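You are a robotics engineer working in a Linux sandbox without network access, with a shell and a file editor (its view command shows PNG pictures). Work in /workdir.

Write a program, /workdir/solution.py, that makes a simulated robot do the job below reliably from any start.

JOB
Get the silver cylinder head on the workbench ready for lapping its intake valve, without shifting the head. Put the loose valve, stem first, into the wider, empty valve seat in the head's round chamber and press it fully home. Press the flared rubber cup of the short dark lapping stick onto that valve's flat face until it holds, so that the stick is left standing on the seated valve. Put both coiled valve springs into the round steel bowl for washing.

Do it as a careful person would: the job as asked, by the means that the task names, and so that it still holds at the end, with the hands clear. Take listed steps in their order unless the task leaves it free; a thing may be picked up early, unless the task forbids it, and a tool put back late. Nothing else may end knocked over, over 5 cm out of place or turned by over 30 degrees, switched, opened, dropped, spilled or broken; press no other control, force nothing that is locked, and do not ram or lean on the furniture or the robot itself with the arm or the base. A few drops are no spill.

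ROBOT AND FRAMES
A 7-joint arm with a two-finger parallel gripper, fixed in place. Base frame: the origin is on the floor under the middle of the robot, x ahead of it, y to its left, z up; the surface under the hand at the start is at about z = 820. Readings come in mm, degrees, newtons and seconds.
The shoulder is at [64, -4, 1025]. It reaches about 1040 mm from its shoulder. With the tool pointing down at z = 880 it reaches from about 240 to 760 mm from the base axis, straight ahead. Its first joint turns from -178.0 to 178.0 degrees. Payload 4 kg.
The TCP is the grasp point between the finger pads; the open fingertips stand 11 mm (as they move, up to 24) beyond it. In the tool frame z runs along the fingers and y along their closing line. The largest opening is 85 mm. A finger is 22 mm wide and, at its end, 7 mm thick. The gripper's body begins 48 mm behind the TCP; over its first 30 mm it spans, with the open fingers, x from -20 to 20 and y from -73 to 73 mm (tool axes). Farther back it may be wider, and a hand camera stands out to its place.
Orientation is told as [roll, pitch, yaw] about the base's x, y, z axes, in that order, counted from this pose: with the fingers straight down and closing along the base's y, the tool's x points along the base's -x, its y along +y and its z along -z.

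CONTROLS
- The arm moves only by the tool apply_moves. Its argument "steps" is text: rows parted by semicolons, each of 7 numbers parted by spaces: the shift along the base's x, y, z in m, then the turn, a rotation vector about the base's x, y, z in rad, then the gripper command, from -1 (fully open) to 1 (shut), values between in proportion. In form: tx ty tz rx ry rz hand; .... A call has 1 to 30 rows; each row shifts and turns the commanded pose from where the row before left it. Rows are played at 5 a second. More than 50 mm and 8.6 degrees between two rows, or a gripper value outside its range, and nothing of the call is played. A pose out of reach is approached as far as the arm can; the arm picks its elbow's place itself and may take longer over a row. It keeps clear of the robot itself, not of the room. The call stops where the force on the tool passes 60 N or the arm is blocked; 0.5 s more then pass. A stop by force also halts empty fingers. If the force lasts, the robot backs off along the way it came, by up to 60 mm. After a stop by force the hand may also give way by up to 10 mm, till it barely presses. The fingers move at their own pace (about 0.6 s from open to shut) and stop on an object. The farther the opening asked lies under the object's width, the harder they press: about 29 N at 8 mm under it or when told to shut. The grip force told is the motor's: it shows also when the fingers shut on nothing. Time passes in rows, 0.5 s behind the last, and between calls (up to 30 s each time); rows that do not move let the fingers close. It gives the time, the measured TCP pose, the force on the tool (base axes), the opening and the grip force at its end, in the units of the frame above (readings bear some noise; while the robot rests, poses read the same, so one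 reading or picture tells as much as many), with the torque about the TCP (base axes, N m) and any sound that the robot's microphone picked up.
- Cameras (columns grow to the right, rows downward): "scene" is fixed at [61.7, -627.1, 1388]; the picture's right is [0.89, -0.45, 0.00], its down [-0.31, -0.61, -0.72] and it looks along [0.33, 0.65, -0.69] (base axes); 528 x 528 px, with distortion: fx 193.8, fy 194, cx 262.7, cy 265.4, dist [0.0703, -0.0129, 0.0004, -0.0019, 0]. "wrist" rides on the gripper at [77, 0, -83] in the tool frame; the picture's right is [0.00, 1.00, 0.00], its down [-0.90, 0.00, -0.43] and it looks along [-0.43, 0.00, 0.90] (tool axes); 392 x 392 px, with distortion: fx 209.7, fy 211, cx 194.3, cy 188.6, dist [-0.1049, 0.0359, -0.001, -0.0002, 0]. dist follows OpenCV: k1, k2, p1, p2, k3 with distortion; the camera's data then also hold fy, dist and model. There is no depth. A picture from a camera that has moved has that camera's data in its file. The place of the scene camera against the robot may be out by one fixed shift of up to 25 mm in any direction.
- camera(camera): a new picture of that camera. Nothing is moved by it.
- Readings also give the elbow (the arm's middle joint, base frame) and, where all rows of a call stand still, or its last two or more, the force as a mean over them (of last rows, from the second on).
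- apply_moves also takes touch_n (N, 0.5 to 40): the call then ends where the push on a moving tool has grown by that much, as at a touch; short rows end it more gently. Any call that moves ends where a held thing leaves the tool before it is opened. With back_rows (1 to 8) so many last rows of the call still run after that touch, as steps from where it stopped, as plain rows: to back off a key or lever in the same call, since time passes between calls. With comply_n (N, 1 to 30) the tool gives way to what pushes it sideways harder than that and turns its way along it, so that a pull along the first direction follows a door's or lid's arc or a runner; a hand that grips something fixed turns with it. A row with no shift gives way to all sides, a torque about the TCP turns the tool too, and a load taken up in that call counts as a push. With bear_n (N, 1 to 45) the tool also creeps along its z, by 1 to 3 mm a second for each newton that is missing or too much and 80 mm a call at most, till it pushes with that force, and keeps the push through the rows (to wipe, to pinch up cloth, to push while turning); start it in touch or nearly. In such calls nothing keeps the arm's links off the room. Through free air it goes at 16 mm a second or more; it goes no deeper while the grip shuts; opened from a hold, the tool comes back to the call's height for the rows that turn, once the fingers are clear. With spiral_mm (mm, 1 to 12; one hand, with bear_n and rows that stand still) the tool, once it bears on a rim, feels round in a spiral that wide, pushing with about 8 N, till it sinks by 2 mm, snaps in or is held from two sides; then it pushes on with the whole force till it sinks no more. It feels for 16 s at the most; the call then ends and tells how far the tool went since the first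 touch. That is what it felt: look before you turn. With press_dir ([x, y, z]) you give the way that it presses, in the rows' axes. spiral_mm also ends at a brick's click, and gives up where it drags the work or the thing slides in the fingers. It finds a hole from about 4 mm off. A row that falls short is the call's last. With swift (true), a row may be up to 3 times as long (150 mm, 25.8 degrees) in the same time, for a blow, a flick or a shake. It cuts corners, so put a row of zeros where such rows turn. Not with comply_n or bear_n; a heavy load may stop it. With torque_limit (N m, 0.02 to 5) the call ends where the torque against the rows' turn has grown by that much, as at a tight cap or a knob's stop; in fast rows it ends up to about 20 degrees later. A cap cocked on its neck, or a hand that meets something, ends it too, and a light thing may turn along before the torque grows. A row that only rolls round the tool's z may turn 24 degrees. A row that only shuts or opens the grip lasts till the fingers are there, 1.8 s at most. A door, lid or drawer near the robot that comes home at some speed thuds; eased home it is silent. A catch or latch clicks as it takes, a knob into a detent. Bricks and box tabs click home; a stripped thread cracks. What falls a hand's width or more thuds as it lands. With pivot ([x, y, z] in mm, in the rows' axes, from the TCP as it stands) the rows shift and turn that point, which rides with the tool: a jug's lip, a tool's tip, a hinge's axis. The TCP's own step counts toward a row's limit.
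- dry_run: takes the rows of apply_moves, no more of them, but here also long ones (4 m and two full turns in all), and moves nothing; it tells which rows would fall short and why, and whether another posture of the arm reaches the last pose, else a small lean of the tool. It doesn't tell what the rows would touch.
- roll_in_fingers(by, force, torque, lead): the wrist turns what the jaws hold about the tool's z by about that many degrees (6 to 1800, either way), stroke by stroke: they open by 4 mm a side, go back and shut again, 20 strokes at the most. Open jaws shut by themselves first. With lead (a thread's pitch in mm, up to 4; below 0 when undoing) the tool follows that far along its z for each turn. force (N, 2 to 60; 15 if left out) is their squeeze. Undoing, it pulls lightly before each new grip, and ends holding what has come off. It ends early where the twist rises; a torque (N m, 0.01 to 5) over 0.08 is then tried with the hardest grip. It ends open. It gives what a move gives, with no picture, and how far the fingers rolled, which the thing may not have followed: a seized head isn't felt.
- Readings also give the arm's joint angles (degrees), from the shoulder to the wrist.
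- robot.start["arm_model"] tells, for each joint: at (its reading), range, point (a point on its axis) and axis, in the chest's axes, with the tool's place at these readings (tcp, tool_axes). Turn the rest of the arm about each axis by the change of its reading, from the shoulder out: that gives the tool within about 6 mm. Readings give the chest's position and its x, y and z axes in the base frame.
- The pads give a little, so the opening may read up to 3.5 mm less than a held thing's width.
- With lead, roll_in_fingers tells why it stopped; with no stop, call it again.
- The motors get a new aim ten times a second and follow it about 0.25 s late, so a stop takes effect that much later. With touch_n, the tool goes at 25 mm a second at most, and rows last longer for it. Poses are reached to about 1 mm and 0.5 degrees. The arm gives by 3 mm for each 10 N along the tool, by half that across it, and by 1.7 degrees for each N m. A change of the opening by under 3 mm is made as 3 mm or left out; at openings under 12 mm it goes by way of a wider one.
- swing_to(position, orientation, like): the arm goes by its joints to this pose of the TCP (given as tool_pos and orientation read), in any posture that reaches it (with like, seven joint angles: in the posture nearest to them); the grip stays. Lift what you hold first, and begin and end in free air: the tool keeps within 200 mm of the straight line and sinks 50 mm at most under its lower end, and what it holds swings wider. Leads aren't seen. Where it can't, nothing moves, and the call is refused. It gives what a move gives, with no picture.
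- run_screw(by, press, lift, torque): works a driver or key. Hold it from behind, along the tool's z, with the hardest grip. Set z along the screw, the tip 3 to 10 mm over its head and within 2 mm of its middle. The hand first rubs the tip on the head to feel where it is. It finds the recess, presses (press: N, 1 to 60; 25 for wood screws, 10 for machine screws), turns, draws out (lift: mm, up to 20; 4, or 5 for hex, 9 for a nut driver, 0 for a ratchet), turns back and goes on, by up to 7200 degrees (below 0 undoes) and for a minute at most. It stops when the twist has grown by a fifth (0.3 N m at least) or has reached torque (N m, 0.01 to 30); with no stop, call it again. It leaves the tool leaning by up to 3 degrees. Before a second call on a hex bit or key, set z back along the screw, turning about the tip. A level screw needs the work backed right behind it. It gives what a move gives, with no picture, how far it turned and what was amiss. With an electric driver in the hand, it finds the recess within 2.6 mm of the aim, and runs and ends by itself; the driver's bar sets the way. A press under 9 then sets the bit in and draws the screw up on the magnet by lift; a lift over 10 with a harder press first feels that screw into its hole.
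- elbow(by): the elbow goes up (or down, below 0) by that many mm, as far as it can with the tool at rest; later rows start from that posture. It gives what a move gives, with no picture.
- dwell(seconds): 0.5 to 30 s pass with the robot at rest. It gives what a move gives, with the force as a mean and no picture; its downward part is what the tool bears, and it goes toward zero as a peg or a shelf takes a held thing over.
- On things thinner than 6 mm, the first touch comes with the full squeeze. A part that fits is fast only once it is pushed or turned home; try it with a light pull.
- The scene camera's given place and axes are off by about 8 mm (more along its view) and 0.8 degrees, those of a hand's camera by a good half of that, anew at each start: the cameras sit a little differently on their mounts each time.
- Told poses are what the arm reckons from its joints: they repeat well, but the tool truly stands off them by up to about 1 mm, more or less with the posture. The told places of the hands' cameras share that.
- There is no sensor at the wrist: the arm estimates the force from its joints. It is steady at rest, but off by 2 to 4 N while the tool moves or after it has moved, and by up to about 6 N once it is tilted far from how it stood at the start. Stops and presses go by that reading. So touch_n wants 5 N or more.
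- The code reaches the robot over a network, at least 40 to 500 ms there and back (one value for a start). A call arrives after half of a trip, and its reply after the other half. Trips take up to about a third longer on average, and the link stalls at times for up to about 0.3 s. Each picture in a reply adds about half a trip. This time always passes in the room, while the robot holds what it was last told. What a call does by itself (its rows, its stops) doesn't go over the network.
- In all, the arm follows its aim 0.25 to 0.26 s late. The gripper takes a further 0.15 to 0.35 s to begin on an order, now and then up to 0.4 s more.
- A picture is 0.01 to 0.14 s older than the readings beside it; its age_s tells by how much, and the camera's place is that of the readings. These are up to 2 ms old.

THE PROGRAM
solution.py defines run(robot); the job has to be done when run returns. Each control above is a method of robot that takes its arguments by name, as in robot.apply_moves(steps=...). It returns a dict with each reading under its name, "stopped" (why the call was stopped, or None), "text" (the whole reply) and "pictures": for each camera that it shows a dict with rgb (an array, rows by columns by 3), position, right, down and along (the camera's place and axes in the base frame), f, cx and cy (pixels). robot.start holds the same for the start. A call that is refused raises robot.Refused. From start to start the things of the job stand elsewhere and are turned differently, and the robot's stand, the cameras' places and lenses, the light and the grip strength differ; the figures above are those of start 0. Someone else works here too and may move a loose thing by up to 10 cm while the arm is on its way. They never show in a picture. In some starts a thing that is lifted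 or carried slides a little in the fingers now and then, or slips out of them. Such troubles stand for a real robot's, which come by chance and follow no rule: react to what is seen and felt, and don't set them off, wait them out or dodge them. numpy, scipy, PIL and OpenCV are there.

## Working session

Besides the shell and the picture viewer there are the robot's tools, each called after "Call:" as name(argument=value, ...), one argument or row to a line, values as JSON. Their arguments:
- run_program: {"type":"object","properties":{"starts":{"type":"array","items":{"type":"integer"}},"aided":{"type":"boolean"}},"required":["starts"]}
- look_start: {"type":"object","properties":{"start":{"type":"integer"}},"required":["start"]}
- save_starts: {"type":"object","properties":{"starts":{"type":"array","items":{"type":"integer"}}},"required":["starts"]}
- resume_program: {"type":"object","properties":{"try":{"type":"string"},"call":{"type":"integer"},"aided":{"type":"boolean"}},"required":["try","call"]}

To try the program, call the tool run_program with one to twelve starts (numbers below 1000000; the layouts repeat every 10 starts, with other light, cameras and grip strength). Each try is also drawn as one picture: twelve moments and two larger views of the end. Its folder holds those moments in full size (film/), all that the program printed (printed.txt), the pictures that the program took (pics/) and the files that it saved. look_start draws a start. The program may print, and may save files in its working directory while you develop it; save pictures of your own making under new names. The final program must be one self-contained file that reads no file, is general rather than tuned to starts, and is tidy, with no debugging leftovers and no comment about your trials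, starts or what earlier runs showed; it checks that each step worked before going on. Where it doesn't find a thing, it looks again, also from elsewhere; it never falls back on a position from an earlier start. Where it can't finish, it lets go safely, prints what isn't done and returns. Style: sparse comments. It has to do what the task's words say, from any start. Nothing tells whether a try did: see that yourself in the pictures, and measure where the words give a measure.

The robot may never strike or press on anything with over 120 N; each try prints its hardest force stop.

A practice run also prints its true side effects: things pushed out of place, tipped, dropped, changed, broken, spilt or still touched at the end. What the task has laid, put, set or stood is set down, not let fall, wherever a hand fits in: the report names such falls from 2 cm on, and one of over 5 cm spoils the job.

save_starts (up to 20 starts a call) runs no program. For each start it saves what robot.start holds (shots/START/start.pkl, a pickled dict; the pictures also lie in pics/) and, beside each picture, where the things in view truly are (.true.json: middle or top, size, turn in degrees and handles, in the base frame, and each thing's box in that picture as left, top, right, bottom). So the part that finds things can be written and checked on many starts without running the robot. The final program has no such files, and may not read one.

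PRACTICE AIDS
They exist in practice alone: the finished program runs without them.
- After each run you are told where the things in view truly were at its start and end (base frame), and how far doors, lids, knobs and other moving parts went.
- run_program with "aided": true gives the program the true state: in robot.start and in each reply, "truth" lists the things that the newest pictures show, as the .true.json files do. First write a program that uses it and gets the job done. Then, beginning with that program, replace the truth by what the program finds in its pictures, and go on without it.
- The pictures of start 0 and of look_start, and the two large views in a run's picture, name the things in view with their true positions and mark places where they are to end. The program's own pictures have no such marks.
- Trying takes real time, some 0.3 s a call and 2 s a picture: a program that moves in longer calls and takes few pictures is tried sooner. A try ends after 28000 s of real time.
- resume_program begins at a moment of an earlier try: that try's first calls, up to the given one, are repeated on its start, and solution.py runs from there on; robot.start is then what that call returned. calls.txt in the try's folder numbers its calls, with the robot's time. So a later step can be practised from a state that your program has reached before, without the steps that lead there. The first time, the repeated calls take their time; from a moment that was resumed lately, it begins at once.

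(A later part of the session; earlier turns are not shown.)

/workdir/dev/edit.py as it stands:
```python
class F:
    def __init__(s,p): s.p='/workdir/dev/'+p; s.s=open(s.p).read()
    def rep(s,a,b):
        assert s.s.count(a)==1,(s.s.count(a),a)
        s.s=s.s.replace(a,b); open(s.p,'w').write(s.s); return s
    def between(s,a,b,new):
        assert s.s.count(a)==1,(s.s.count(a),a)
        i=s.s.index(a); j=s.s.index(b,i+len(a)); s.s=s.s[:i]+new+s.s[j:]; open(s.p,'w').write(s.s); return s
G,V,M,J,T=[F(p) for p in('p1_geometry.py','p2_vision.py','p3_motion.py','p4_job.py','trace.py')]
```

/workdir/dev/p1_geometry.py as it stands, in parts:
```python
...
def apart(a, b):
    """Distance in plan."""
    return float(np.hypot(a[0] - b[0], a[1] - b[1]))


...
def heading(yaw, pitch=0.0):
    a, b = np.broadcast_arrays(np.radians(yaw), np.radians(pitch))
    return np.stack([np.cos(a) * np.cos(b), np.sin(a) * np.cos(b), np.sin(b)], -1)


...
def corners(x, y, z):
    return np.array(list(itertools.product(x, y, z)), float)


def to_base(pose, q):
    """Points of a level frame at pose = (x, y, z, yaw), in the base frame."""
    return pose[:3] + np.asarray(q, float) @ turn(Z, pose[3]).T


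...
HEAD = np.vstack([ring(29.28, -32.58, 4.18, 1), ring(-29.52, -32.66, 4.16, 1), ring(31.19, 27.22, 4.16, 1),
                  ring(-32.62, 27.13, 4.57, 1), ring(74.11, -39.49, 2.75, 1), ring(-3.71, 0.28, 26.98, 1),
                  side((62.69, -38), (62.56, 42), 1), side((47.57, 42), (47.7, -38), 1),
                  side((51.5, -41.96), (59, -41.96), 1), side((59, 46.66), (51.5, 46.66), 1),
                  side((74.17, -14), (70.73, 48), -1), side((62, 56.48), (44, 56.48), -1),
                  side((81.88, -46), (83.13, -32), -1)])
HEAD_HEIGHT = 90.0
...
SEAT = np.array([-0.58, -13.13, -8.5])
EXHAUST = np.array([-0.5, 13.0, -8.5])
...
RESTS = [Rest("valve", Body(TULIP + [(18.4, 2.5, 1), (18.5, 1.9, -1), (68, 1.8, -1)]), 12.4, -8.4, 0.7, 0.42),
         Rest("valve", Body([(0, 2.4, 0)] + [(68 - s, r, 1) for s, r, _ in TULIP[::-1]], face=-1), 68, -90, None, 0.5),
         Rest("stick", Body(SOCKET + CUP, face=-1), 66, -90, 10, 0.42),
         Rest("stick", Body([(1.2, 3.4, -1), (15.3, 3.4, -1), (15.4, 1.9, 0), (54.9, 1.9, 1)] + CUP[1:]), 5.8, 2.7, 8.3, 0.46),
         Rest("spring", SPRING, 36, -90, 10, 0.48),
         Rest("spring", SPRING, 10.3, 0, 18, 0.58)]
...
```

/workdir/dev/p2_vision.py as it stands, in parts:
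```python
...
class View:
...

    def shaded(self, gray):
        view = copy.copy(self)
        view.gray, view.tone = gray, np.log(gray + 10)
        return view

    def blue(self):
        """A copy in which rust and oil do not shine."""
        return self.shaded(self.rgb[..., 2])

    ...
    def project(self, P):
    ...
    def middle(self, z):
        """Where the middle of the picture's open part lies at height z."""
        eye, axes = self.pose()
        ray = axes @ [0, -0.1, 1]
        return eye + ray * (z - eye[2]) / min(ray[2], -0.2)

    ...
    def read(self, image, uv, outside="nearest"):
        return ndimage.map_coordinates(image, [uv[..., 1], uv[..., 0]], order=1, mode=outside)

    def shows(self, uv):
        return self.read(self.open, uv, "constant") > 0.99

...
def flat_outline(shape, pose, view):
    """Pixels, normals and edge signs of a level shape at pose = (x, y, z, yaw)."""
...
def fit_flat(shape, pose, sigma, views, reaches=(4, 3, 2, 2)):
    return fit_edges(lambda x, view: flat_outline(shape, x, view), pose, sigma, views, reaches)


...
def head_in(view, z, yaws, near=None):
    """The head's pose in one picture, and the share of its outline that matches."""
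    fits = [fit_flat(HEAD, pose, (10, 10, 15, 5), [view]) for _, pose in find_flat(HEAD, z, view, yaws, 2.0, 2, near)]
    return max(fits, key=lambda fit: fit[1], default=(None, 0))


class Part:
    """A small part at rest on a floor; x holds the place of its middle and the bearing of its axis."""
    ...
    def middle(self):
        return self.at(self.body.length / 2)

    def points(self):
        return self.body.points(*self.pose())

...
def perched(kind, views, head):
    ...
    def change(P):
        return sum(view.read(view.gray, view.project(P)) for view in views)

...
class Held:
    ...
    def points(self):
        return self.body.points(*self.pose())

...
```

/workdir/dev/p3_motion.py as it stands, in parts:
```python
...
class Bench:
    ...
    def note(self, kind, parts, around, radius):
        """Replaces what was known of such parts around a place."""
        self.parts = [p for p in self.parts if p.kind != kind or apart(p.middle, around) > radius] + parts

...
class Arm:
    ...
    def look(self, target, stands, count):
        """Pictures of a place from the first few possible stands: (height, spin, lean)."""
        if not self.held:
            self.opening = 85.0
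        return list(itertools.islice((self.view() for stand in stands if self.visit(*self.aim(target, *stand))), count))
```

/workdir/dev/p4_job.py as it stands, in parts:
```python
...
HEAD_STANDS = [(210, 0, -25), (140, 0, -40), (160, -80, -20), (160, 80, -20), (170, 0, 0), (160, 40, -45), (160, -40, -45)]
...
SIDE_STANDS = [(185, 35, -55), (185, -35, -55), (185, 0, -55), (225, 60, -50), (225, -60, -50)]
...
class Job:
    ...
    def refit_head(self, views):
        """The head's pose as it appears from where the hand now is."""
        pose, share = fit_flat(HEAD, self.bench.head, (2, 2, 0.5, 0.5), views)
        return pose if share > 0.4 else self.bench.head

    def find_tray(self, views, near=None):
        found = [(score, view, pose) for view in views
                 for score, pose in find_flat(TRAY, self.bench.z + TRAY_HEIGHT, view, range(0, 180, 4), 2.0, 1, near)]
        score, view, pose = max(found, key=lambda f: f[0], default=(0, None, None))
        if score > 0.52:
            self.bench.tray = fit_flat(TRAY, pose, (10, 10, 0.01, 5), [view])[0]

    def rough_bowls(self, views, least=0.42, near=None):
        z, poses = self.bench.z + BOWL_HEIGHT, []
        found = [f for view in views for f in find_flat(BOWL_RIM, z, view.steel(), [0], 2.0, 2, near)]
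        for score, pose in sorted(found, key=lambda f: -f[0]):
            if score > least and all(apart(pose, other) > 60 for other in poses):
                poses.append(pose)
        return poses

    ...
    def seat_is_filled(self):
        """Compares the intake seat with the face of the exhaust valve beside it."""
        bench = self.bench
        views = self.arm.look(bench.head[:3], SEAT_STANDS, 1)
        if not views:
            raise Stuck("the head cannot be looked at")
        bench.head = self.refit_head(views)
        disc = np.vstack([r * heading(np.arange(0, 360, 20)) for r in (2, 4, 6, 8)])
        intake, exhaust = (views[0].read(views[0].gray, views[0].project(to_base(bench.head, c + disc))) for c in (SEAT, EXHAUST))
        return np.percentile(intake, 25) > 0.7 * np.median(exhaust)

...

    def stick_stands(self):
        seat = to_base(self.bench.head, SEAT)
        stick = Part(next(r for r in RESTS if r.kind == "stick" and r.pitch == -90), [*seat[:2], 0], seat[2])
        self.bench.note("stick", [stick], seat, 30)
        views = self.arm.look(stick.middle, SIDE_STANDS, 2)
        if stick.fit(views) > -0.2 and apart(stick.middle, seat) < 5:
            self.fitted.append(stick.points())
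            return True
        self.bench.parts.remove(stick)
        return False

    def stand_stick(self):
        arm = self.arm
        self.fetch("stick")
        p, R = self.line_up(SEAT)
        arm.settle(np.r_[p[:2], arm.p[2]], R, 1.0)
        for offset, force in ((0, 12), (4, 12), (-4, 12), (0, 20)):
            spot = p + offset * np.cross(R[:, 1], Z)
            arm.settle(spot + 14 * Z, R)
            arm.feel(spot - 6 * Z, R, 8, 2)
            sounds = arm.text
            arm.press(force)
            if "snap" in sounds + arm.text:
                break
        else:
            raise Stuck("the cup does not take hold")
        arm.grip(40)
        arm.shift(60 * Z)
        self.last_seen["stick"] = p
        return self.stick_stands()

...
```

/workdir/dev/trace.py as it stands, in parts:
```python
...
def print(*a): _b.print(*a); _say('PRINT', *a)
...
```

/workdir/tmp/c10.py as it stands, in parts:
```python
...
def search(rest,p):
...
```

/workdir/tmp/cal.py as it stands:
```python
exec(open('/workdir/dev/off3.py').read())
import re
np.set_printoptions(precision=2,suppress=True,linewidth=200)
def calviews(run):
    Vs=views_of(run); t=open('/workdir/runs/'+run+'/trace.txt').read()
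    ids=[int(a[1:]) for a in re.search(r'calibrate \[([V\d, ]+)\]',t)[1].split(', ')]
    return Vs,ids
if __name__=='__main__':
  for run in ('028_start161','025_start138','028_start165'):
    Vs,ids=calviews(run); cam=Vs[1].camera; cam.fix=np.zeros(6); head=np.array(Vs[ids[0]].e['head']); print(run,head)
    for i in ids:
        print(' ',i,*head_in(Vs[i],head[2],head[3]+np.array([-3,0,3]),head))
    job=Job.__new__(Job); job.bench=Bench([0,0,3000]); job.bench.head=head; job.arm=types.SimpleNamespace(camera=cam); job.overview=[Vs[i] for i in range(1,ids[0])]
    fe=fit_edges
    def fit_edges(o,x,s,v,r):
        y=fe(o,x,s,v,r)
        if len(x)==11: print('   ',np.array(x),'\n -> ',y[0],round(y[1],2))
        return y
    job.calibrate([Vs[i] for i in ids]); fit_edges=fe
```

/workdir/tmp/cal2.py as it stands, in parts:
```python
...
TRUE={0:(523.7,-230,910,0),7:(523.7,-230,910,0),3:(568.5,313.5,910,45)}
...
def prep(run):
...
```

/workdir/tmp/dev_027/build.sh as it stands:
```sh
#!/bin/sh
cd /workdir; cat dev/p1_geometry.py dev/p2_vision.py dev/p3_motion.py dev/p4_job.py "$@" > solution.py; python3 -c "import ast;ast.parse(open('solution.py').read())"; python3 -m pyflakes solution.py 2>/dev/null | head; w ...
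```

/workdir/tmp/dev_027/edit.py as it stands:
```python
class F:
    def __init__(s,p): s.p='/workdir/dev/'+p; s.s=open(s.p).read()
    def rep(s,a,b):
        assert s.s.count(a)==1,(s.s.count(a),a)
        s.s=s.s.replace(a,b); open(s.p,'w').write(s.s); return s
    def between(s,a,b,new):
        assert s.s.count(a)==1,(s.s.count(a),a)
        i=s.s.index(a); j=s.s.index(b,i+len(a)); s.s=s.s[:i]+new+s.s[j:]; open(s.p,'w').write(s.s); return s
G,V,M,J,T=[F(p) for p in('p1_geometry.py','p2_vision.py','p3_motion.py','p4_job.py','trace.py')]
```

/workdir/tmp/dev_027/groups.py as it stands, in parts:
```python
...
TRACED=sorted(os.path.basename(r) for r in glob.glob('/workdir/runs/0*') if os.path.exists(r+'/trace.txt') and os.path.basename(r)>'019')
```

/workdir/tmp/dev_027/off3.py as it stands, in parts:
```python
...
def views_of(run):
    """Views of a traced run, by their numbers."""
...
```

```bash
cd /workdir; cat > tmp/cal4.py <<'E'
exec(open('/workdir/tmp/cal2.py').read().split("if __name__=='__main__':\n  res")[0])
for run in [r for r in runs if r>'026']:
    Vs,cam,head,groups,marks=prep(run); ms=[]; t=np.array(TRUE[int(run[-1])])
    for i in sum(groups.values(),[]):
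        if marks[i][1]>0.45:
            uv=flat_outline(HEAD,marks[i][0],Vs[i])[0]; ms.append((Vs[i],uv,Vs[i].shows(uv)[:,None]))
    f0=Vs[1].f.copy(); out=[]
    for sf in (1e-3,1.5):
        sigma = np.array([20, 20, 15, 10, 5, 5, 10, 0.5, 0.5, 0.5, sf])
        def misfit(x):
            cam.fix=x[4:10]
            for v,_,_ in ms: v.f=f0*(1+x[10]/100)
            return np.concatenate([np.arcsinh((flat_outline(HEAD,x[:4], view)[0] - uv)*w).ravel()/6 for view, uv,w in ms] + [(x / sigma)[4:]])
        r=optimize.least_squares(misfit, np.r_[head, np.zeros(7)], x_scale=sigma); out+=[round(np.sqrt(np.mean(r.fun[:-7]**2))*6,2),round(r.x[2]-910,1),round(r.x[6],1)]
    print(run[4:],out,round(r.x[10],2))
E
python3 tmp/cal4.py | sed 's/np.float64//g'
```

```text
start150 [(0.21), (0.1), (9.0), (0.21), (0.1), (9.0)] -0.01
start151 [(0.15), (-0.1), (-7.7), (0.13), (-0.0), (-6.5)] -0.6
start152 [(0.16), (0.4), (1.1), (0.16), (0.4), (1.7)] -0.3
start153 [(0.13), (-0.0), (-2.4), (0.11), (-0.0), (-1.7)] -0.39
start154 [(0.18), (-0.4), (-12.2), (0.17), (-0.3), (-11.3)] -0.36
start155 [(0.17), (-0.0), (-6.0), (0.16), (0.0), (-5.3)] -0.29
start156 [(0.16), (-0.2), (1.0), (0.14), (-0.1), (1.8)] -0.37
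start157 [(0.13), (0.2), (2.9), (0.12), (0.2), (3.3)] -0.2
start160 [(0.2), (-0.1), (-4.2), (0.2), (-0.1), (-3.7)] -0.2
start161 [(0.58), (-1.1), (8.8), (0.58), (-1.1), (9.2)] -0.27
start162 [(0.22), (0.2), (4.2), (0.22), (0.2), (4.7)] -0.27
start163 [(0.23), (-0.1), (12.7), (0.21), (-0.1), (13.6)] -0.54
start164 [(0.13), (0.2), (5.5), (0.12), (0.3), (6.1)] -0.31
start165 [(0.22), (-0.4), (1.2), (0.22), (-0.3), (1.6)] -0.21
start166 [(0.17), (-0.0), (6.5), (0.15), (0.1), (7.4)] -0.4
start167 [(0.2), (-0.1), (-3.5), (0.19), (-0.0), (-2.9)] -0.26
start168 [(0.16), (-0.2), (4.2), (0.16), (-0.2), (4.5)] -0.11
start169 [(0.2), (-0.2), (-10.4), (0.17), (-0.2), (-8.9)] -0.7
```

```bash
cd /workdir; python3 - <<'E'
exec(open('dev/edit.py').read())
J.between('''                close = self.arm.look(pose[:3], HEAD_STANDS, 5)''','    def refit_head(','''                close, sides = self.arm.look(pose[:3], HEAD_STANDS, 5), self.arm.look(pose[:3], SIDE_STANDS, 2)
                if self.calibrate(self.overview + close + sides):
                    self.overview += close[:1] + sides
                    self.find_tray(self.overview)
                    bench.bowl = next(iter(self.rough_bowls(self.overview)), None)
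                    return True
                bench.head = None
        return False

    def calibrate(self, views):
        """Fits the head's pose and the camera's mount together to where each view has the head."""
        bench, camera = self.bench, self.arm.camera
        camera.fix, marks = np.zeros(6), []
        for view in views:
            pose, share = head_in(view, bench.head[2], bench.head[3] + np.array([-3, 0, 3]), bench.head)
            if share > 0.45:
                marks.append((view, flat_outline(HEAD, pose, view)[0]))
        if len(marks) < 4:
            return False

        def misfit(x):
            camera.fix = x[4:]
            errors = [(flat_outline(HEAD, x[:4], view)[0] - uv)[view.shows(uv)].ravel() for view, uv in marks]
            return np.r_[np.arcsinh(np.concatenate(errors)) / 6, (x / sigma)[4:]]

        sigma = np.array([20, 20, 15, 10, 5, 5, 10, 0.5, 0.5, 0.5])
        fit = optimize.least_squares(misfit, np.r_[bench.head, np.zeros(6)], x_scale=sigma)
        good = np.median(np.abs(fit.fun)) < 0.2
        camera.fix = fit.x[4:] * good
        if good:
            bench.head, bench.z = fit.x[:4], fit.x[2] - HEAD_HEIGHT
        return good

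''')
E
cat > tmp/st.py <<'E'
exec(open('/workdir/dev/groups.py').read())
def dark(views,head):
    seat=to_base(head,SEAT); best=[]
    rods=seat+corners(range(-4,5),range(-4,5),(0,))[:,None]+np.arange(3,52)[:,None]*Z
    face=to_base(head,corners(range(-40,45,5),range(-40,45,5),(0,)))
    shade=[v.read(v.gray,v.project(rods))/np.percentile(v.read(v.gray,v.project(face)),75) for v in views]
    return [round(float(np.percentile(np.concatenate(shade,1),q,axis=1).min()),2) for q in (75,85,95)]
for run in TRACED:
    if run<'022': continue
    Vs=views_of(run); pos=[v for v in Vs.values() if v.tag.endswith('stick_stands')]
    side=[v for v in Vs.values() if v.e['head'] and abs(np.degrees(np.arcsin(v.R[2,0]))) >52 and not v.e['held'] and v not in pos and apart(v.middle(910),v.e['head'])<60]
    out=run[4:]
    for nm,l in (('POS',pos),('neg',side)):
        for a,b in zip(l[::2],l[1::2]):
            h=np.array(Vs[len(Vs)].e['head']); t=b.e['T'].get('lapping stick',[{}])[0].get('centre',[0,0,0]); on=apart(t,to_base(h,SEAT))<5 and abs(t[2]-935)<3
            out+=' %s%s%s'%('ON' if on else 'off',a.n,dark([a,b],h))
    print(out)
E
python3 tmp/st.py | cut -c1-200
```

```text
start50
start51 ON24[0.1, 0.13, 0.24]
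start52 ON24[0.11, 0.13, 0.25]
start53 ON24[0.12, 0.17, 0.26]
start54 ON24[0.12, 0.16, 0.31]
start55 ON45[0.14, 0.14, 0.17]
start56 ON24[0.14, 0.15, 0.24]
start57 ON24[0.12, 0.16, 0.26]
start58 ON24[0.17, 0.18, 0.25]
start59 ON27[0.12, 0.15, 0.25]
start60 ON24[0.11, 0.12, 0.24]
start63 ON27[0.12, 0.17, 0.26]
start70 ON95[0.11, 0.13, 0.27]
start71
start73
start74
start75
start79 ON118[0.1, 0.12, 0.24]
start100 ON24[0.12, 0.14, 0.24]
start101 ON23[0.1, 0.14, 0.25]
start102
start103 ON24[0.1, 0.14, 0.27]
start104 ON24[0.15, 0.15, 0.21]
start105 ON24[0.16, 0.16, 0.25]
start106 ON24[0.15, 0.16, 0.21]
start107 ON24[0.1, 0.12, 0.27]
start108 ON24[0.14, 0.14, 0.17]
start109 ON33[0.11, 0.17, 0.28]
start113 ON28[0.11, 0.18, 0.26]
start123 ON24[0.11, 0.17, 0.25]
start130
start131
start132
start133
start134
start135
start136
start137
start138
start139
start140
start141
start150 ON61[0.12, 0.17, 0.28] off10[0.89, 0.95, 0.98] off30[0.89, 0.95, 0.96] off56[0.93, 0.98, 0.99] ON87[0.11, 0.16, 0.28]
start151 ON48[0.11, 0.18, 0.27] off9[0.93, 1.01, 1.01] off25[0.95, 1.01, 1.01] off43[0.96, 1.02, 1.03]
start152 ON48[0.1, 0.14, 0.27] off9[0.95, 1.02, 1.02] off25[0.99, 1.02, 1.03] ON43[0.1, 0.11, 0.24]
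start153 ON64[0.1, 0.12, 0.25] off9[0.93, 1.02, 1.03] off29[0.97, 1.01, 1.03] off38[0.98, 1.02, 1.03] off59[0.92, 1.02, 1.03]
start154 ON42[0.16, 0.19, 0.28] off10[0.85, 0.98, 0.99] off37[1.0, 1.01, 1.05]
start155 off10[0.9, 0.99, 0.99] off27[0.9, 0.97, 0.98] off37[0.89, 0.96, 0.97] off47[0.91, 0.98, 0.99]
start156 off10[0.92, 0.97, 0.98] off27[0.91, 0.98, 0.99] off37[0.9, 0.98, 0.99] off47[0.91, 0.97, 1.0]
start157 ON53[0.13, 0.15, 0.31] off10[0.94, 0.94, 0.99] off48[0.97, 0.97, 0.99]
start160 ON26[0.12, 0.16, 0.27] off10[0.89, 0.96, 0.98]
start161 ON47[0.11, 0.12, 0.21] off9[0.78, 0.97, 1.02] ON55[0.1, 0.12, 0.25] ON94[0.11, 0.13, 0.26]
start162 ON25[0.13, 0.17, 0.29] off9[0.97, 1.01, 1.01]
start163 ON26[0.1, 0.11, 0.27] off10[0.96, 1.01, 1.02]
start164 ON29[0.12, 0.13, 0.28] off10[0.96, 0.98, 0.99]
start165 ON26[0.12, 0.13, 0.21] off10[0.89, 0.98, 0.99]
start166 ON26[0.11, 0.15, 0.26] off10[0.88, 0.97, 0.98]
start167 ON35[0.12, 0.14, 0.27] off10[0.93, 0.95, 0.98]
start168 ON26[0.11, 0.13, 0.26] off10[0.87, 0.98, 0.99]
start169 ON25[0.1, 0.13, 0.25] off9[0.96, 1.01, 1.02]
```

```bash
cd /workdir; python3 - <<'E'
exec(open('dev/edit.py').read())
J.between('    def stick_stands(self):','    def stand_stick(','''    def stick_stands(self):
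        """Whether, seen from two sides, a line up from the valve is dark all along against the bright head."""
        head, seat = self.bench.head, to_base(self.bench.head, SEAT)
        stick = Part(next(r for r in RESTS if r.kind == "stick" and r.pitch == -90), [*seat[:2], 0], seat[2])
        self.bench.note("stick", [stick], seat, 30)
        lines = seat + corners(range(-4, 5), range(-4, 5), range(3, 52)).reshape(81, -1, 3)
        top = to_base(head, corners(range(-40, 45, 5), range(-40, 45, 5), (0,)))
        shades = [view.shade(lines) / np.percentile(view.shade(top), 75) for view in self.arm.look(stick.middle, SIDE_STANDS, 2)]
        if shades and np.percentile(np.hstack(shades), 85, axis=1).min() < 0.5:
            self.fitted.append(stick.points())
            return True
        self.bench.parts.remove(stick)
        return False

''')
V.rep('''    def shows(self, uv):''','''    def shade(self, P):
        return self.read(self.gray, self.project(P))

    def shows(self, uv):''')
V.rep('sum(view.read(view.gray, view.project(P)) for view in views)','sum(view.shade(P) for view in views)')
J.rep('(views[0].read(views[0].gray, views[0].project(to_base(bench.head, c + disc))) for c in (SEAT, EXHAUST))','(views[0].shade(to_base(bench.head, seat + disc)) for seat in (SEAT, EXHAUST))')
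E
sed -i 's/def shaded(/def tinted_as(/; s/\.shaded(/.tinted_as(/g' dev/p2_vision.py dev/p4_job.py; sed -i 's/tinted_as/with_gray/g' dev/p2_vision.py dev/p4_job.py; dev/build.sh dev/trace.py
cat > tmp/sf.py <<'E'
exec(open('/workdir/dev/groups.py').read())
disc = np.vstack([r * heading(np.arange(0, 360, 20)) for r in (2, 4, 6, 8)]); R={True:[],False:[]}
for run in TRACED:
    if run<'022': continue
    Vs=views_of(run)
    for v in Vs.values():
        if v.tag.endswith('seat_is_filled'):
            h=np.array(v.e['head']); pose,share=fit_flat(HEAD,h,(2,2,.5,.5),[v]); h=pose if share>0.4 else h
            i,e=(v.shade(to_base(h,s+disc)) for s in (SEAT,EXHAUST))
            t=v.e['T'].get('intake valve',[{}])[0].get('centre',[0,0,0]); on=bool(apart(t,to_base(h,SEAT))<3 and abs(t[2]-867)<3)
            R[on].append((round(float(np.percentile(i,25)/np.median(e)),2),run[4:],v.n,round(float(share),2)))
print(len(R[True]),sorted(R[True])[:6]); print(len(R[False]),sorted(R[False])[-8:])
E
python3 tmp/sf.py
```

```text
1457 solution.py
45 [(0.95, 'start51', 17, 0.93), (0.97, 'start102', 16, 0.92), (0.97, 'start153', 46, 0.94), (0.97, 'start169', 18, 0.93), (0.97, 'start79', 53, 0.95), (0.98, 'start109', 26, 0.96)]
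72 [(0.25, 'start57', 10, 0.95), (0.26, 'start74', 35, 0.95), (0.27, 'start58', 10, 0.93), (0.29, 'start151', 18, 0.95), (0.3, 'start156', 29, 0.93), (0.3, 'start156', 39, 0.94), (0.31, 'start152', 18, 0.95), (0.31, 'start156', 19, 0.94)]
```

Call:
run_program(
  starts=[161,170,171,172,173,174,175,176,177,178,179,183],
  aided=true,
)

```text
start 161: the program ran to its end; ended at 565 s after 323 calls; force stops 0; side effects: none; picture: runs/029_start161/film.png
truly, at the start (base frame, mm): intake valve middle [688.0, 190.0, 827.0], turned 150.0 degrees; valve spring middle [714.0, -92.0, 840.0], turned 135.0 degrees; steel wash bowl middle [393.0, 21.0, 850.0], turned 74.0 degrees; valve spring middle [681.0, -76.0, 840.0], turned 175.0 degrees; exhaust valve middle [524.0, 287.0, 867.0], turned -135.0 degrees; cylinder head middle [544.0, 282.0, 865.0], turned -135.0 degrees; spring retainer middle [629.0, -7.0, 826.0], turned 135.0 degrees; spring retainer middle [672.0, -7.0, 826.0], turned 135.0 degrees; steel valve tray middle [679.0, -42.0, 842.0], turned 141.0 degrees; oil can middle [163.0, 304.0, 913.0], turned -65.0 degrees
truly, at the end (base frame, mm): intake valve guide top [542.0, 268.0, 834.0], turned -135.0 degrees; valve spring middle [375.0, 23.0, 842.0], turned 164.0 degrees; steel wash bowl middle [393.0, 21.0, 850.0], turned 74.0 degrees; valve spring middle [413.0, 22.0, 842.0], turned -168.0 degrees; spring retainer middle [629.0, -7.0, 826.0], turned 135.0 degrees; lapping stick middle [542.0, 269.0, 935.0], turned -166.0 degrees; steel valve tray middle [679.0, -42.0, 842.0], turned 141.0 degrees; spring retainer middle [672.0, -7.0, 826.0], turned 135.0 degrees; oil can middle [163.0, 304.0, 913.0], turned -65.0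 degrees; cylinder head middle [544.0, 282.0, 865.0], turned -135.0 degrees
seat_valve: the valve slipped out of the fingers
stand_stick: the stick slipped out of the fingers
stand_stick: the stick slipped out of the fingers
stand_stick: the stick slipped out of the fingers
All done.
cpu 80 pics 58 elbow 1174.0 roll 170.8

start 170: the program ran to its end; ended at 421 s after 211 calls; force stops 0; side effects: none; picture: runs/029_start170/film.png
truly, at the start (base frame, mm): intake valve middle [571.0, -403.0, 827.0], turned 105.0 degrees; valve spring middle [390.0, -620.0, 840.0], turned 90.0 degrees; steel wash bowl middle [309.0, -171.0, 850.0], turned -26.0 degrees; valve spring middle [378.0, -585.0, 840.0], turned 130.0 degrees; oil can middle [280.0, 50.0, 913.0], turned -110.0 degrees; wire brush middle [492.0, 9.0, 828.0], turned 70.0 degrees; exhaust valve middle [523.0, -217.0, 867.0], turned -180.0 degrees; cylinder head middle [534.0, -235.0, 865.0], turned -180.0 degrees; funnel middle [300.0, 260.0, 882.0], turned 90.0 degrees; valve paste tube middle [620.0, -80.0, 829.0], turned 115.0 degrees
truly, at the end (base frame, mm): intake valve middle [523.0, -243.0, 868.0], turned 8.0 degrees; valve spring middle [327.0, -181.0, 842.0], turned 122.0 degrees; steel wash bowl middle [309.0, -171.0, 850.0], turned -26.0 degrees; valve spring middle [290.0, -160.0, 842.0], turned 113.0 degrees; oil can middle [280.0, 50.0, 913.0], turned -110.0 degrees; lapping stick middle [523.0, -243.0, 935.0], turned 95.0 degrees; exhaust valve middle [523.0, -217.0, 867.0], turned -180.0 degrees; cylinder head middle [534.0, -235.0, 865.0], turned -180.0 degrees; wire brush middle [492.0, 9.0, 828.0], turned 70.0 degrees; spring retainer middle [390.0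, -500.0, 826.0], turned 90.0 degrees; valve paste tube middle [620.0, -80.0, 829.0], turned 115.0 degrees; spring retainer middle [420.0, -530.0, 826.0], turned 90.0 degrees
All done.
cpu 73 pics 41 elbow 1127.0 roll 136.8

start 171: the program ran to its end; ended at 425 s after 216 calls; force stops 0; side effects: none; picture: runs/029_start171/film.png
truly, at the start (base frame, mm): intake valve middle [688.0, 190.0, 827.0], turned 150.0 degrees; valve spring middle [714.0, -92.0, 840.0], turned 135.0 degrees; steel wash bowl middle [393.0, 21.0, 850.0], turned 74.0 degrees; valve spring middle [681.0, -76.0, 840.0], turned 175.0 degrees; exhaust valve middle [524.0, 287.0, 867.0], turned -135.0 degrees; cylinder head middle [544.0, 282.0, 865.0], turned -135.0 degrees; spring retainer middle [629.0, -7.0, 826.0], turned 135.0 degrees; spring retainer middle [672.0, -7.0, 826.0], turned 135.0 degrees; steel valve tray middle [679.0, -42.0, 842.0], turned 141.0 degrees; oil can middle [163.0, 304.0, 913.0], turned -65.0 degrees
truly, at the end (base frame, mm): valve spring middle [415.0, 22.0, 842.0], turned 147.0 degrees; steel wash bowl middle [393.0, 21.0, 850.0], turned 74.0 degrees; valve spring middle [372.0, 21.0, 842.0], turned 162.0 degrees; spring retainer middle [629.0, -7.0, 826.0], turned 135.0 degrees; lapping stick middle [542.0, 268.0, 935.0], turned 141.0 degrees; steel valve tray middle [679.0, -42.0, 842.0], turned 141.0 degrees; spring retainer middle [672.0, -7.0, 826.0], turned 135.0 degrees; oil can middle [163.0, 304.0, 913.0], turned -65.0 degrees; cylinder head middle [544.0, 282.0, 865.0], turned -135.0 degrees
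truly, parts that move: left workbench drawer slides from 0 (shut) to 320 (open) mm: 0 at the start, 0 to 0 on the way, 0 at the end
All done.
cpu 64 pics 40 elbow 1184.9 roll 161.1

start 172: the program ran to its end; ended at 394 s after 217 calls; force stops 0; side effects: none; picture: runs/029_start172/film.png
truly, at the start (base frame, mm): intake valve middle [688.0, 190.0, 827.0], turned 150.0 degrees; valve spring middle [714.0, -92.0, 840.0], turned 135.0 degrees; steel wash bowl middle [395.0, 109.0, 850.0], turned -69.0 degrees; valve spring middle [681.0, -76.0, 840.0], turned 175.0 degrees; spring retainer middle [629.0, -7.0, 826.0], turned 135.0 degrees; steel valve tray middle [679.0, -42.0, 842.0], turned 141.0 degrees; spring retainer middle [672.0, -7.0, 826.0], turned 135.0 degrees
truly, at the end (base frame, mm): intake valve middle [542.0, 269.0, 867.0], turned 78.0 degrees; valve spring middle [377.0, 99.0, 842.0], turned 162.0 degrees; steel wash bowl middle [395.0, 109.0, 850.0], turned -69.0 degrees; valve spring middle [413.0, 120.0, 842.0], turned -158.0 degrees; lapping stick middle [542.0, 268.0, 935.0], turned 141.0 degrees; exhaust valve middle [524.0, 287.0, 867.0], turned -135.0 degrees; oil can middle [162.0, 304.0, 913.0], turned -65.0 degrees; cylinder head middle [544.0, 282.0, 865.0], turned -135.0 degrees; spring retainer middle [629.0, -7.0, 826.0], turned 135.0 degrees; spring retainer middle [672.0, -7.0, 826.0], turned 135.0 degrees; steel valve tray middle [679.0, -42.0, 842.0], turned 141.0 degrees; wire brush middle [341.0, 424.0, 828.0], turned 115.0 degrees
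truly, parts that move: left workbench drawer slides from 0 (shut) to 320 (open) mm: 0 at the start, 0 to 0 on the way, 0 at the end
All done.
cpu 66 pics 40 elbow 1179.1 roll 165.6

start 173: the program ran to its end; ended at 948 s after 445 calls; force stops 0; side effects: none; picture: runs/029_start173/film.png
truly, at the start (base frame, mm): intake valve middle [724.0, 225.0, 827.0], turned 150.0 degrees; valve spring middle [750.0, -57.0, 840.0], turned 135.0 degrees; steel wash bowl middle [441.0, 149.0, 850.0], turned -130.0 degrees; valve spring middle [716.0, -40.0, 840.0], turned 175.0 degrees; oil can middle [198.0, 340.0, 913.0], turned -65.0 degrees; funnel middle [64.0, 502.0, 882.0], turned 135.0 degrees; wire brush middle [377.0, 460.0, 828.0], turned 115.0 degrees; exhaust valve middle [559.0, 322.0, 867.0], turned -135.0 degrees
truly, at the end (base frame, mm): intake valve middle [625.0, 201.0, 828.0], turned 120.0 degrees; valve spring middle [750.0, -57.0, 840.0], turned 135.0 degrees; steel wash bowl middle [441.0, 149.0, 850.0], turned -130.0 degrees; valve spring middle [457.0, 161.0, 842.0], turned -120.0 degrees; exhaust valve middle [559.0, 322.0, 867.0], turned -135.0 degrees; cylinder head middle [579.0, 317.0, 865.0], turned -135.0 degrees; oil can middle [198.0, 340.0, 913.0], turned -65.0 degrees; spring retainer middle [665.0, 28.0, 826.0], turned 135.0 degrees; spring retainer middle [707.0, 28.0, 826.0], turned 135.0 degrees; steel valve tray middle [714.0, -7.0, 842.0], turned 141.0 degrees; wire brush middle [377.0, 460.0, 828.0], turned 115.0 degrees
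seat_valve: the valve slipped out of the fingers
seat_valve: the valve slipped out of the fingers
seat_valve: the valve is not to be found
seat_valve: the valve is not to be found
GAVE UP (picture limit)
cpu 205 pics 131 elbow 1193.0 roll 175.3

start 174: the program ran to its end; ended at 700 s after 341 calls; force stops 0; side effects: none; picture: runs/029_start174/film.png
truly, at the start (base frame, mm): intake valve middle [571.0, -353.0, 827.0], turned 105.0 degrees; intake valve guide top [523.0, -193.0, 834.0], turned -180.0 degrees; valve spring middle [390.0, -570.0, 840.0], turned 90.0 degrees; steel wash bowl middle [318.0, -165.0, 850.0], turned 111.0 degrees; valve spring middle [378.0, -535.0, 840.0], turned 130.0 degrees; spring retainer middle [390.0, -450.0, 826.0], turned 90.0 degrees; steel valve tray middle [400.0, -510.0, 842.0], turned 96.0 degrees; spring retainer middle [420.0, -480.0, 826.0], turned 90.0 degrees
truly, at the end (base frame, mm): intake valve middle [523.0, -193.0, 867.0], turned 80.0 degrees; valve spring middle [337.0, -175.0, 842.0], turned 125.0 degrees; steel wash bowl middle [318.0, -165.0, 850.0], turned 111.0 degrees; valve spring middle [300.0, -155.0, 842.0], turned 112.0 degrees; lapping stick middle [523.0, -193.0, 935.0], turned 72.0 degrees; oil can middle [280.0, 100.0, 913.0], turned -110.0 degrees; exhaust valve middle [523.0, -167.0, 867.0], turned -180.0 degrees; cylinder head middle [534.0, -185.0, 865.0], turned -180.0 degrees; spring retainer middle [390.0, -450.0, 826.0], turned 90.0 degrees; wire brush middle [492.0, 59.0, 828.0], turned 70.0 degrees; spring retainer middle [420.0, -480.0, 826.0], turned 90.0 degrees; steel valve tray middle [400.0, -510.0, 842.0], turned 96.0 degrees; valve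 paste tube middle [620.0, -30.0, 829.0], turned 115.0 degrees
truly, parts that move: left workbench drawer slides from 0 (shut) to 320 (open) mm: 0 at the start, 0 to 0 on the way, 0 at the end
seat_valve: the valve slipped out of the fingers
seat_valve: the valve slipped out of the fingers
seat_valve: the valve slipped out of the fingers
All done.
cpu 101 pics 64 elbow 1049.0 roll 163.2

start 175: the program ran to its end; ended at 435 s after 218 calls; force stops 0; side effects: none; picture: runs/029_start175/film.png
truly, at the start (base frame, mm): intake valve middle [571.0, -353.0, 827.0], turned 105.0 degrees; intake valve guide top [523.0, -194.0, 834.0], turned 180.0 degrees; valve spring middle [390.0, -570.0, 840.0], turned 90.0 degrees; steel wash bowl middle [279.0, -233.0, 850.0], turned -128.0 degrees; valve spring middle [378.0, -535.0, 840.0], turned 130.0 degrees; spring retainer middle [390.0, -450.0, 826.0], turned 90.0 degrees; steel valve tray middle [400.0, -510.0, 842.0], turned 96.0 degrees; spring retainer middle [420.0, -480.0, 826.0], turned 90.0 degrees
truly, at the end (base frame, mm): intake valve middle [523.0, -194.0, 867.0], turned 40.0 degrees; valve spring middle [289.0, -250.0, 842.0], turned 132.0 degrees; steel wash bowl middle [279.0, -233.0, 850.0], turned -128.0 degrees; valve spring middle [268.0, -215.0, 842.0], turned 99.0 degrees; lapping stick middle [523.0, -193.0, 935.0], turned 96.0 degrees; exhaust valve middle [523.0, -168.0, 867.0], turned 180.0 degrees; oil can middle [280.0, 100.0, 913.0], turned -110.0 degrees; spring retainer middle [390.0, -450.0, 826.0], turned 90.0 degrees; cylinder head middle [534.0, -185.0, 865.0], turned -180.0 degrees; spring retainer middle [420.0, -480.0, 826.0], turned 90.0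 degrees; steel valve tray middle [400.0, -510.0, 842.0], turned 96.0 degrees
truly, parts that move: left workbench drawer slides from 0 (shut) to 320 (open) mm: 0 at the start, 0 to 0 on the way, 0 at the end
All done.
cpu 69 pics 41 elbow 1077.0 roll 165.4

start 176: the program ran to its end; ended at 506 s after 218 calls; force stops 0; side effects: none; picture: runs/029_start176/film.png
truly, at the start (base frame, mm): intake valve middle [571.0, -353.0, 827.0], turned 105.0 degrees; valve spring middle [390.0, -570.0, 840.0], turned 90.0 degrees; steel wash bowl middle [332.0, -169.0, 850.0], turned -172.0 degrees; valve spring middle [378.0, -535.0, 840.0], turned 130.0 degrees; spring retainer middle [390.0, -450.0, 826.0], turned 90.0 degrees; steel valve tray middle [400.0, -510.0, 842.0], turned 96.0 degrees; torch middle [270.0, -720.0, 842.0], turned 105.0 degrees; spring retainer middle [420.0, -480.0, 826.0], turned 90.0 degrees
truly, at the end (base frame, mm): intake valve middle [523.0, -193.0, 867.0], turned 34.0 degrees; valve spring middle [351.0, -178.0, 842.0], turned 165.0 degrees; steel wash bowl middle [332.0, -169.0, 850.0], turned -172.0 degrees; valve spring middle [314.0, -157.0, 842.0], turned -127.0 degrees; lapping stick middle [523.0, -193.0, 935.0], turned 96.0 degrees; exhaust valve middle [523.0, -167.0, 867.0], turned -180.0 degrees; oil can middle [280.0, 100.0, 913.0], turned -110.0 degrees; cylinder head middle [534.0, -185.0, 865.0], turned -180.0 degrees; spring retainer middle [390.0, -450.0, 826.0], turned 90.0 degrees; wire brush middle [492.0, 59.0, 828.0], turned 70.0 degrees; spring retainer middle [420.0, -480.0, 826.0], turned 90.0 degrees; steel valve tray middle [400.0, -510.0, 842.0], turned 96.0 degrees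; tube cap middle [628.0, -59.0, 830.0], turned 115.0 degrees; valve paste tube middle [620.0, -30.0, 829.0], turned 115.0 degrees
truly, parts that move: left workbench drawer slides from 0 (shut) to 320 (open) mm: 0 at the start, 0 to 0 on the way, 0 at the end
All done.
cpu 93 pics 41 elbow 1242.0 roll 163.1

start 177: the program ran to its end; ended at 419 s after 218 calls; force stops 0; side effects: none; picture: runs/029_start177/film.png
truly, at the start (base frame, mm): intake valve middle [571.0, -403.0, 827.0], turned 105.0 degrees; valve spring middle [390.0, -620.0, 840.0], turned 90.0 degrees; steel wash bowl middle [284.0, -297.0, 850.0], turned 35.0 degrees; valve spring middle [378.0, -585.0, 840.0], turned 130.0 degrees; exhaust valve middle [523.0, -217.0, 867.0], turned -180.0 degrees; cylinder head middle [534.0, -235.0, 865.0], turned -180.0 degrees; tube cap middle [628.0, -109.0, 830.0], turned 115.0 degrees; oil can middle [280.0, 50.0, 913.0], turned -110.0 degrees; wire brush middle [492.0, 9.0, 828.0], turned 70.0 degrees; valve paste tube middle [620.0, -80.0, 829.0], turned 115.0 degrees; lapping stick middle [700.0, -380.0, 853.0], turned 90.0 degrees; spring retainer middle [390.0, -500.0, 826.0], turned 90.0 degrees
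truly, at the end (base frame, mm): intake valve middle [523.0, -243.0, 868.0], turned 22.0 degrees; valve spring middle [295.0, -315.0, 842.0], turned 102.0 degrees; steel wash bowl middle [284.0, -297.0, 850.0], turned 35.0 degrees; valve spring middle [274.0, -278.0, 842.0], turned 95.0 degrees; lapping stick middle [523.0, -243.0, 935.0], turned 95.0 degrees; exhaust valve middle [523.0, -217.0, 867.0], turned -180.0 degrees; oil can middle [280.0, 50.0, 913.0], turned -110.0 degrees; spring retainer middle [390.0, -500.0, 826.0], turned 90.0 degrees; cylinder head middle [534.0, -235.0, 865.0], turned -180.0 degrees; spring retainer middle [420.0, -530.0, 826.0], turned 90.0 degrees; steel valve tray middle [400.0, -560.0, 842.0], turned 96.0 degrees
All done.
cpu 70 pics 41 elbow 1196.9 roll 154.7

start 178: the program ran to its end; ended at 401 s after 221 calls; force stops 0; side effects: none; picture: runs/029_start178/film.png
truly, at the start (base frame, mm): intake valve middle [571.0, -353.0, 827.0], turned 105.0 degrees; valve spring middle [390.0, -570.0, 840.0], turned 90.0 degrees; steel wash bowl middle [335.0, -229.0, 850.0], turned -90.0 degrees; valve spring middle [378.0, -535.0, 840.0], turned 130.0 degrees; exhaust valve middle [523.0, -167.0, 867.0], turned -180.0 degrees; cylinder head middle [534.0, -185.0, 865.0], turned -180.0 degrees; oil can middle [280.0, 100.0, 913.0], turned -110.0 degrees; tube cap middle [628.0, -59.0, 830.0], turned 115.0 degrees; wire brush middle [492.0, 59.0, 828.0], turned 70.0 degrees; valve paste tube middle [620.0, -30.0, 829.0], turned 115.0 degrees; spring retainer middle [390.0, -450.0, 826.0], turned 90.0 degrees
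truly, at the end (base frame, mm): intake valve middle [523.0, -193.0, 867.0], turned 27.0 degrees; valve spring middle [318.0, -218.0, 842.0], turned 120.0 degrees; steel wash bowl middle [335.0, -229.0, 850.0], turned -90.0 degrees; valve spring middle [353.0, -240.0, 842.0], turned 180.0 degrees; lapping stick middle [523.0, -193.0, 935.0], turned 96.0 degrees; exhaust valve middle [523.0, -167.0, 867.0], turned -180.0 degrees; cylinder head middle [534.0, -185.0, 865.0], turned -180.0 degrees; spring retainer middle [390.0, -450.0, 826.0], turned 90.0 degrees; oil can middle [280.0, 100.0, 913.0], turned -110.0 degrees; spring retainer middle [420.0, -480.0, 826.0], turned 90.0 degrees; steel valve tray middle [400.0, -510.0, 842.0], turned 96.0 degrees; wire brush middle [492.0, 59.0, 828.0], turned 70.0 degrees; tube cap middle [628.0, -59.0, 830.0], turned 115.0 degrees
truly, parts that move: left workbench drawer slides from 0 (shut) to 320 (open) mm: 0 at the start, 0 to 0 on the way, 0 at the end
All done.
cpu 71 pics 41 elbow 1100.9 roll 166.6

start 179: the program ran to its end; ended at 386 s after 214 calls; force stops 0; side effects: none; picture: runs/029_start179/film.png
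truly, at the start (base frame, mm): intake valve middle [688.0, 190.0, 827.0], turned 150.0 degrees; valve spring middle [714.0, -92.0, 840.0], turned 135.0 degrees; steel wash bowl middle [298.0, 114.0, 850.0], turned -72.0 degrees; valve spring middle [681.0, -76.0, 840.0], turned 175.0 degrees; exhaust valve middle [524.0, 287.0, 867.0], turned -135.0 degrees; cylinder head middle [544.0, 282.0, 865.0], turned -135.0 degrees; spring retainer middle [629.0, -7.0, 826.0], turned 135.0 degrees; spring retainer middle [672.0, -7.0, 826.0], turned 135.0 degrees; steel valve tray middle [679.0, -42.0, 842.0], turned 141.0 degrees; oil can middle [163.0, 304.0, 913.0], turned -65.0 degrees
truly, at the end (base frame, mm): intake valve guide top [542.0, 268.0, 834.0], turned -135.0 degrees; valve spring middle [315.0, 124.0, 842.0], turned 170.0 degrees; steel wash bowl middle [298.0, 114.0, 850.0], turned -72.0 degrees; valve spring middle [275.0, 115.0, 842.0], turned 156.0 degrees; oil can middle [163.0, 304.0, 913.0], turned -65.0 degrees; lapping stick middle [542.0, 268.0, 935.0], turned 134.0 degrees; cylinder head middle [544.0, 282.0, 865.0], turned -135.0 degrees; spring retainer middle [629.0, -7.0, 826.0], turned 135.0 degrees; wire brush middle [341.0, 424.0, 828.0], turned 115.0 degrees
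All done.
cpu 64 pics 40 elbow 1176.1 roll 161.0

start 183: the program ran to its end; ended at 463 s after 212 calls; force stops 0; side effects: none; picture: runs/029_start183/film.png
truly, at the start (base frame, mm): intake valve middle [724.0, 225.0, 827.0], turned 150.0 degrees; valve spring middle [750.0, -57.0, 840.0], turned 135.0 degrees; steel wash bowl middle [441.0, 149.0, 850.0], turned -130.0 degrees; valve spring middle [716.0, -40.0, 840.0], turned 175.0 degrees; oil can middle [198.0, 340.0, 913.0], turned -65.0 degrees; exhaust valve middle [559.0, 322.0, 867.0], turned -135.0 degrees; cylinder head middle [579.0, 317.0, 865.0], turned -135.0 degrees
truly, at the end (base frame, mm): intake valve middle [578.0, 304.0, 867.0], turned 88.0 degrees; valve spring middle [458.0, 161.0, 842.0], turned 163.0 degrees; steel wash bowl middle [441.0, 149.0, 850.0], turned -130.0 degrees; valve spring middle [422.0, 139.0, 842.0], turned 172.0 degrees; lapping stick middle [577.0, 304.0, 935.0], turned 142.0 degrees; exhaust valve middle [559.0, 322.0, 867.0], turned -135.0 degrees; cylinder head middle [579.0, 317.0, 865.0], turned -135.0 degrees; spring retainer middle [665.0, 28.0, 826.0], turned 135.0 degrees; oil can middle [198.0, 340.0, 913.0], turned -65.0 degrees; spring retainer middle [707.0, 28.0, 826.0], turned 135.0 degrees; steel valve tray middle [714.0, -7.0, 842.0], turned 141.0 degrees; wire brush middle [377.0, 460.0, 828.0], turned 115.0 degrees
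All done.
cpu 71 pics 41 elbow 1174.9 roll 173.5
```

```bash
cd /workdir; cat > dev/digest.py <<'E'
import sys,glob,re
# one line a run: counts of the things that show trouble
for d in sorted(glob.glob('/workdir/runs/'+sys.argv[1]+'*')):
    t=open(d+'/trace.txt').read(); n=lambda p:len(re.findall(p,t))
    sc=re.findall(r'  grasp <(\w+)/\S+ \[[^\]]*\] (-?[\d.]+)',t); hv=re.findall(r'fit \[V\d+\] <\w+/\S+ \[[^\]]*\] (-?[\d.]+)',t)
    print(d.split('/')[-1][4:],'insp',n(r' inspect \w'),'sweep',n('= sweep'),'unw',n(' unwind '),'peck',n('= sink 10'),'lineup',n(r' line_up \['),'meas',n('= measure'),'bowl',n(r' look_into_bowl\n'),'gF',n('= grasp -> False'),'|',' '.join(k[:2]+s for k,s in sc),'| hover',' '.join(hv),'|',re.search(r'calibrate.*-> (\w+) (\[[^\]]*\])',t)[2])
E
python3 dev/digest.py 029
```

```text
start161 insp 10 sweep 1 unw 7 peck 1 lineup 3 meas 2 bowl 3 gF 0 | va0.20 va0.21 st0.29 st0.32 st0.20 st0.24 st0.24 sp0.43 sp0.33 | hover 0.10 0.11 0.03 0.03 0.29 0.29 0.28 0.32 0.29 | [532.4  278.87 908.86  44.77]
start170 insp 4 sweep 1 unw 1 peck 1 lineup 2 meas 2 bowl 3 gF 0 | va0.31 st0.41 sp0.47 sp0.45 | hover 0.24 0.12 0.17 0.27 | [ 523.8  -230.3   910.66   -0.09]
start171 insp 4 sweep 1 unw 2 peck 2 lineup 2 meas 2 bowl 3 gF 0 | va0.29 st0.42 sp0.47 sp0.47 | hover 0.19 0.16 0.05 0.22 | [533.76 277.59 909.76  44.86]
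start172 insp 4 sweep 1 unw 2 peck 2 lineup 2 meas 2 bowl 3 gF 0 | va0.29 st0.42 sp0.47 sp0.45 | hover 0.16 0.13 0.24 0.23 | [532.88 278.15 910.23  44.77]
start173 insp 30 sweep 7 unw 10 peck 0 lineup 2 meas 0 bowl 2 gF 4 | va0.34 va0.38 va0.22 va0.19 va0.10 va0.05 sp0.46 | hover 0.21 0.17 -0.44 -0.40 -0.42 -0.45 0.31 | [568.28 313.64 910.15  44.93]
start174 insp 12 sweep 1 unw 9 peck 1 lineup 3 meas 2 bowl 3 gF 0 | va0.26 va0.38 va0.17 va0.26 va0.37 va0.37 va0.37 va0.37 va0.39 va0.39 va0.29 st0.39 sp0.46 sp0.45 | hover 0.15 0.12 -0.16 0.12 0.12 0.12 0.07 0.27 | [ 523.69 -180.21  909.82   -0.11]
start175 insp 4 sweep 1 unw 2 peck 1 lineup 2 meas 2 bowl 3 gF 0 | va0.19 st0.33 sp0.45 sp0.45 | hover 0.15 0.10 0.39 0.32 | [ 523.5  -180.11  909.66   -0.05]
start176 insp 4 sweep 1 unw 4 peck 1 lineup 2 meas 2 bowl 3 gF 0 | va0.23 st0.37 sp0.43 sp0.38 sp0.43 sp0.47 sp0.47 | hover 0.14 0.06 0.28 0.31 | [ 522.77 -180.2   909.84   -0.2 ]
start177 insp 4 sweep 1 unw 2 peck 1 lineup 2 meas 2 bowl 3 gF 0 | va0.27 st0.41 sp0.47 sp0.48 | hover 0.14 0.12 0.09 0.23 | [ 524.06 -230.25  909.72   -0.05]
start178 insp 4 sweep 1 unw 2 peck 2 lineup 2 meas 2 bowl 3 gF 0 | va0.28 st0.39 sp0.47 sp0.47 | hover 0.16 0.11 0.31 0.24 | [ 523.55 -180.41  909.55   -0.11]
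start179 insp 4 sweep 1 unw 2 peck 1 lineup 2 meas 2 bowl 3 gF 0 | va0.29 st0.42 sp0.44 sp0.48 | hover 0.19 0.12 0.08 0.20 | [532.99 278.5  909.47  44.91]
start183 insp 4 sweep 1 unw 2 peck 1 lineup 2 meas 2 bowl 3 gF 0 | va0.35 st0.37 sp0.46 sp0.47 | hover 0.24 0.19 0.07 0.21 | [568.37 313.27 910.1   44.8 ]
```

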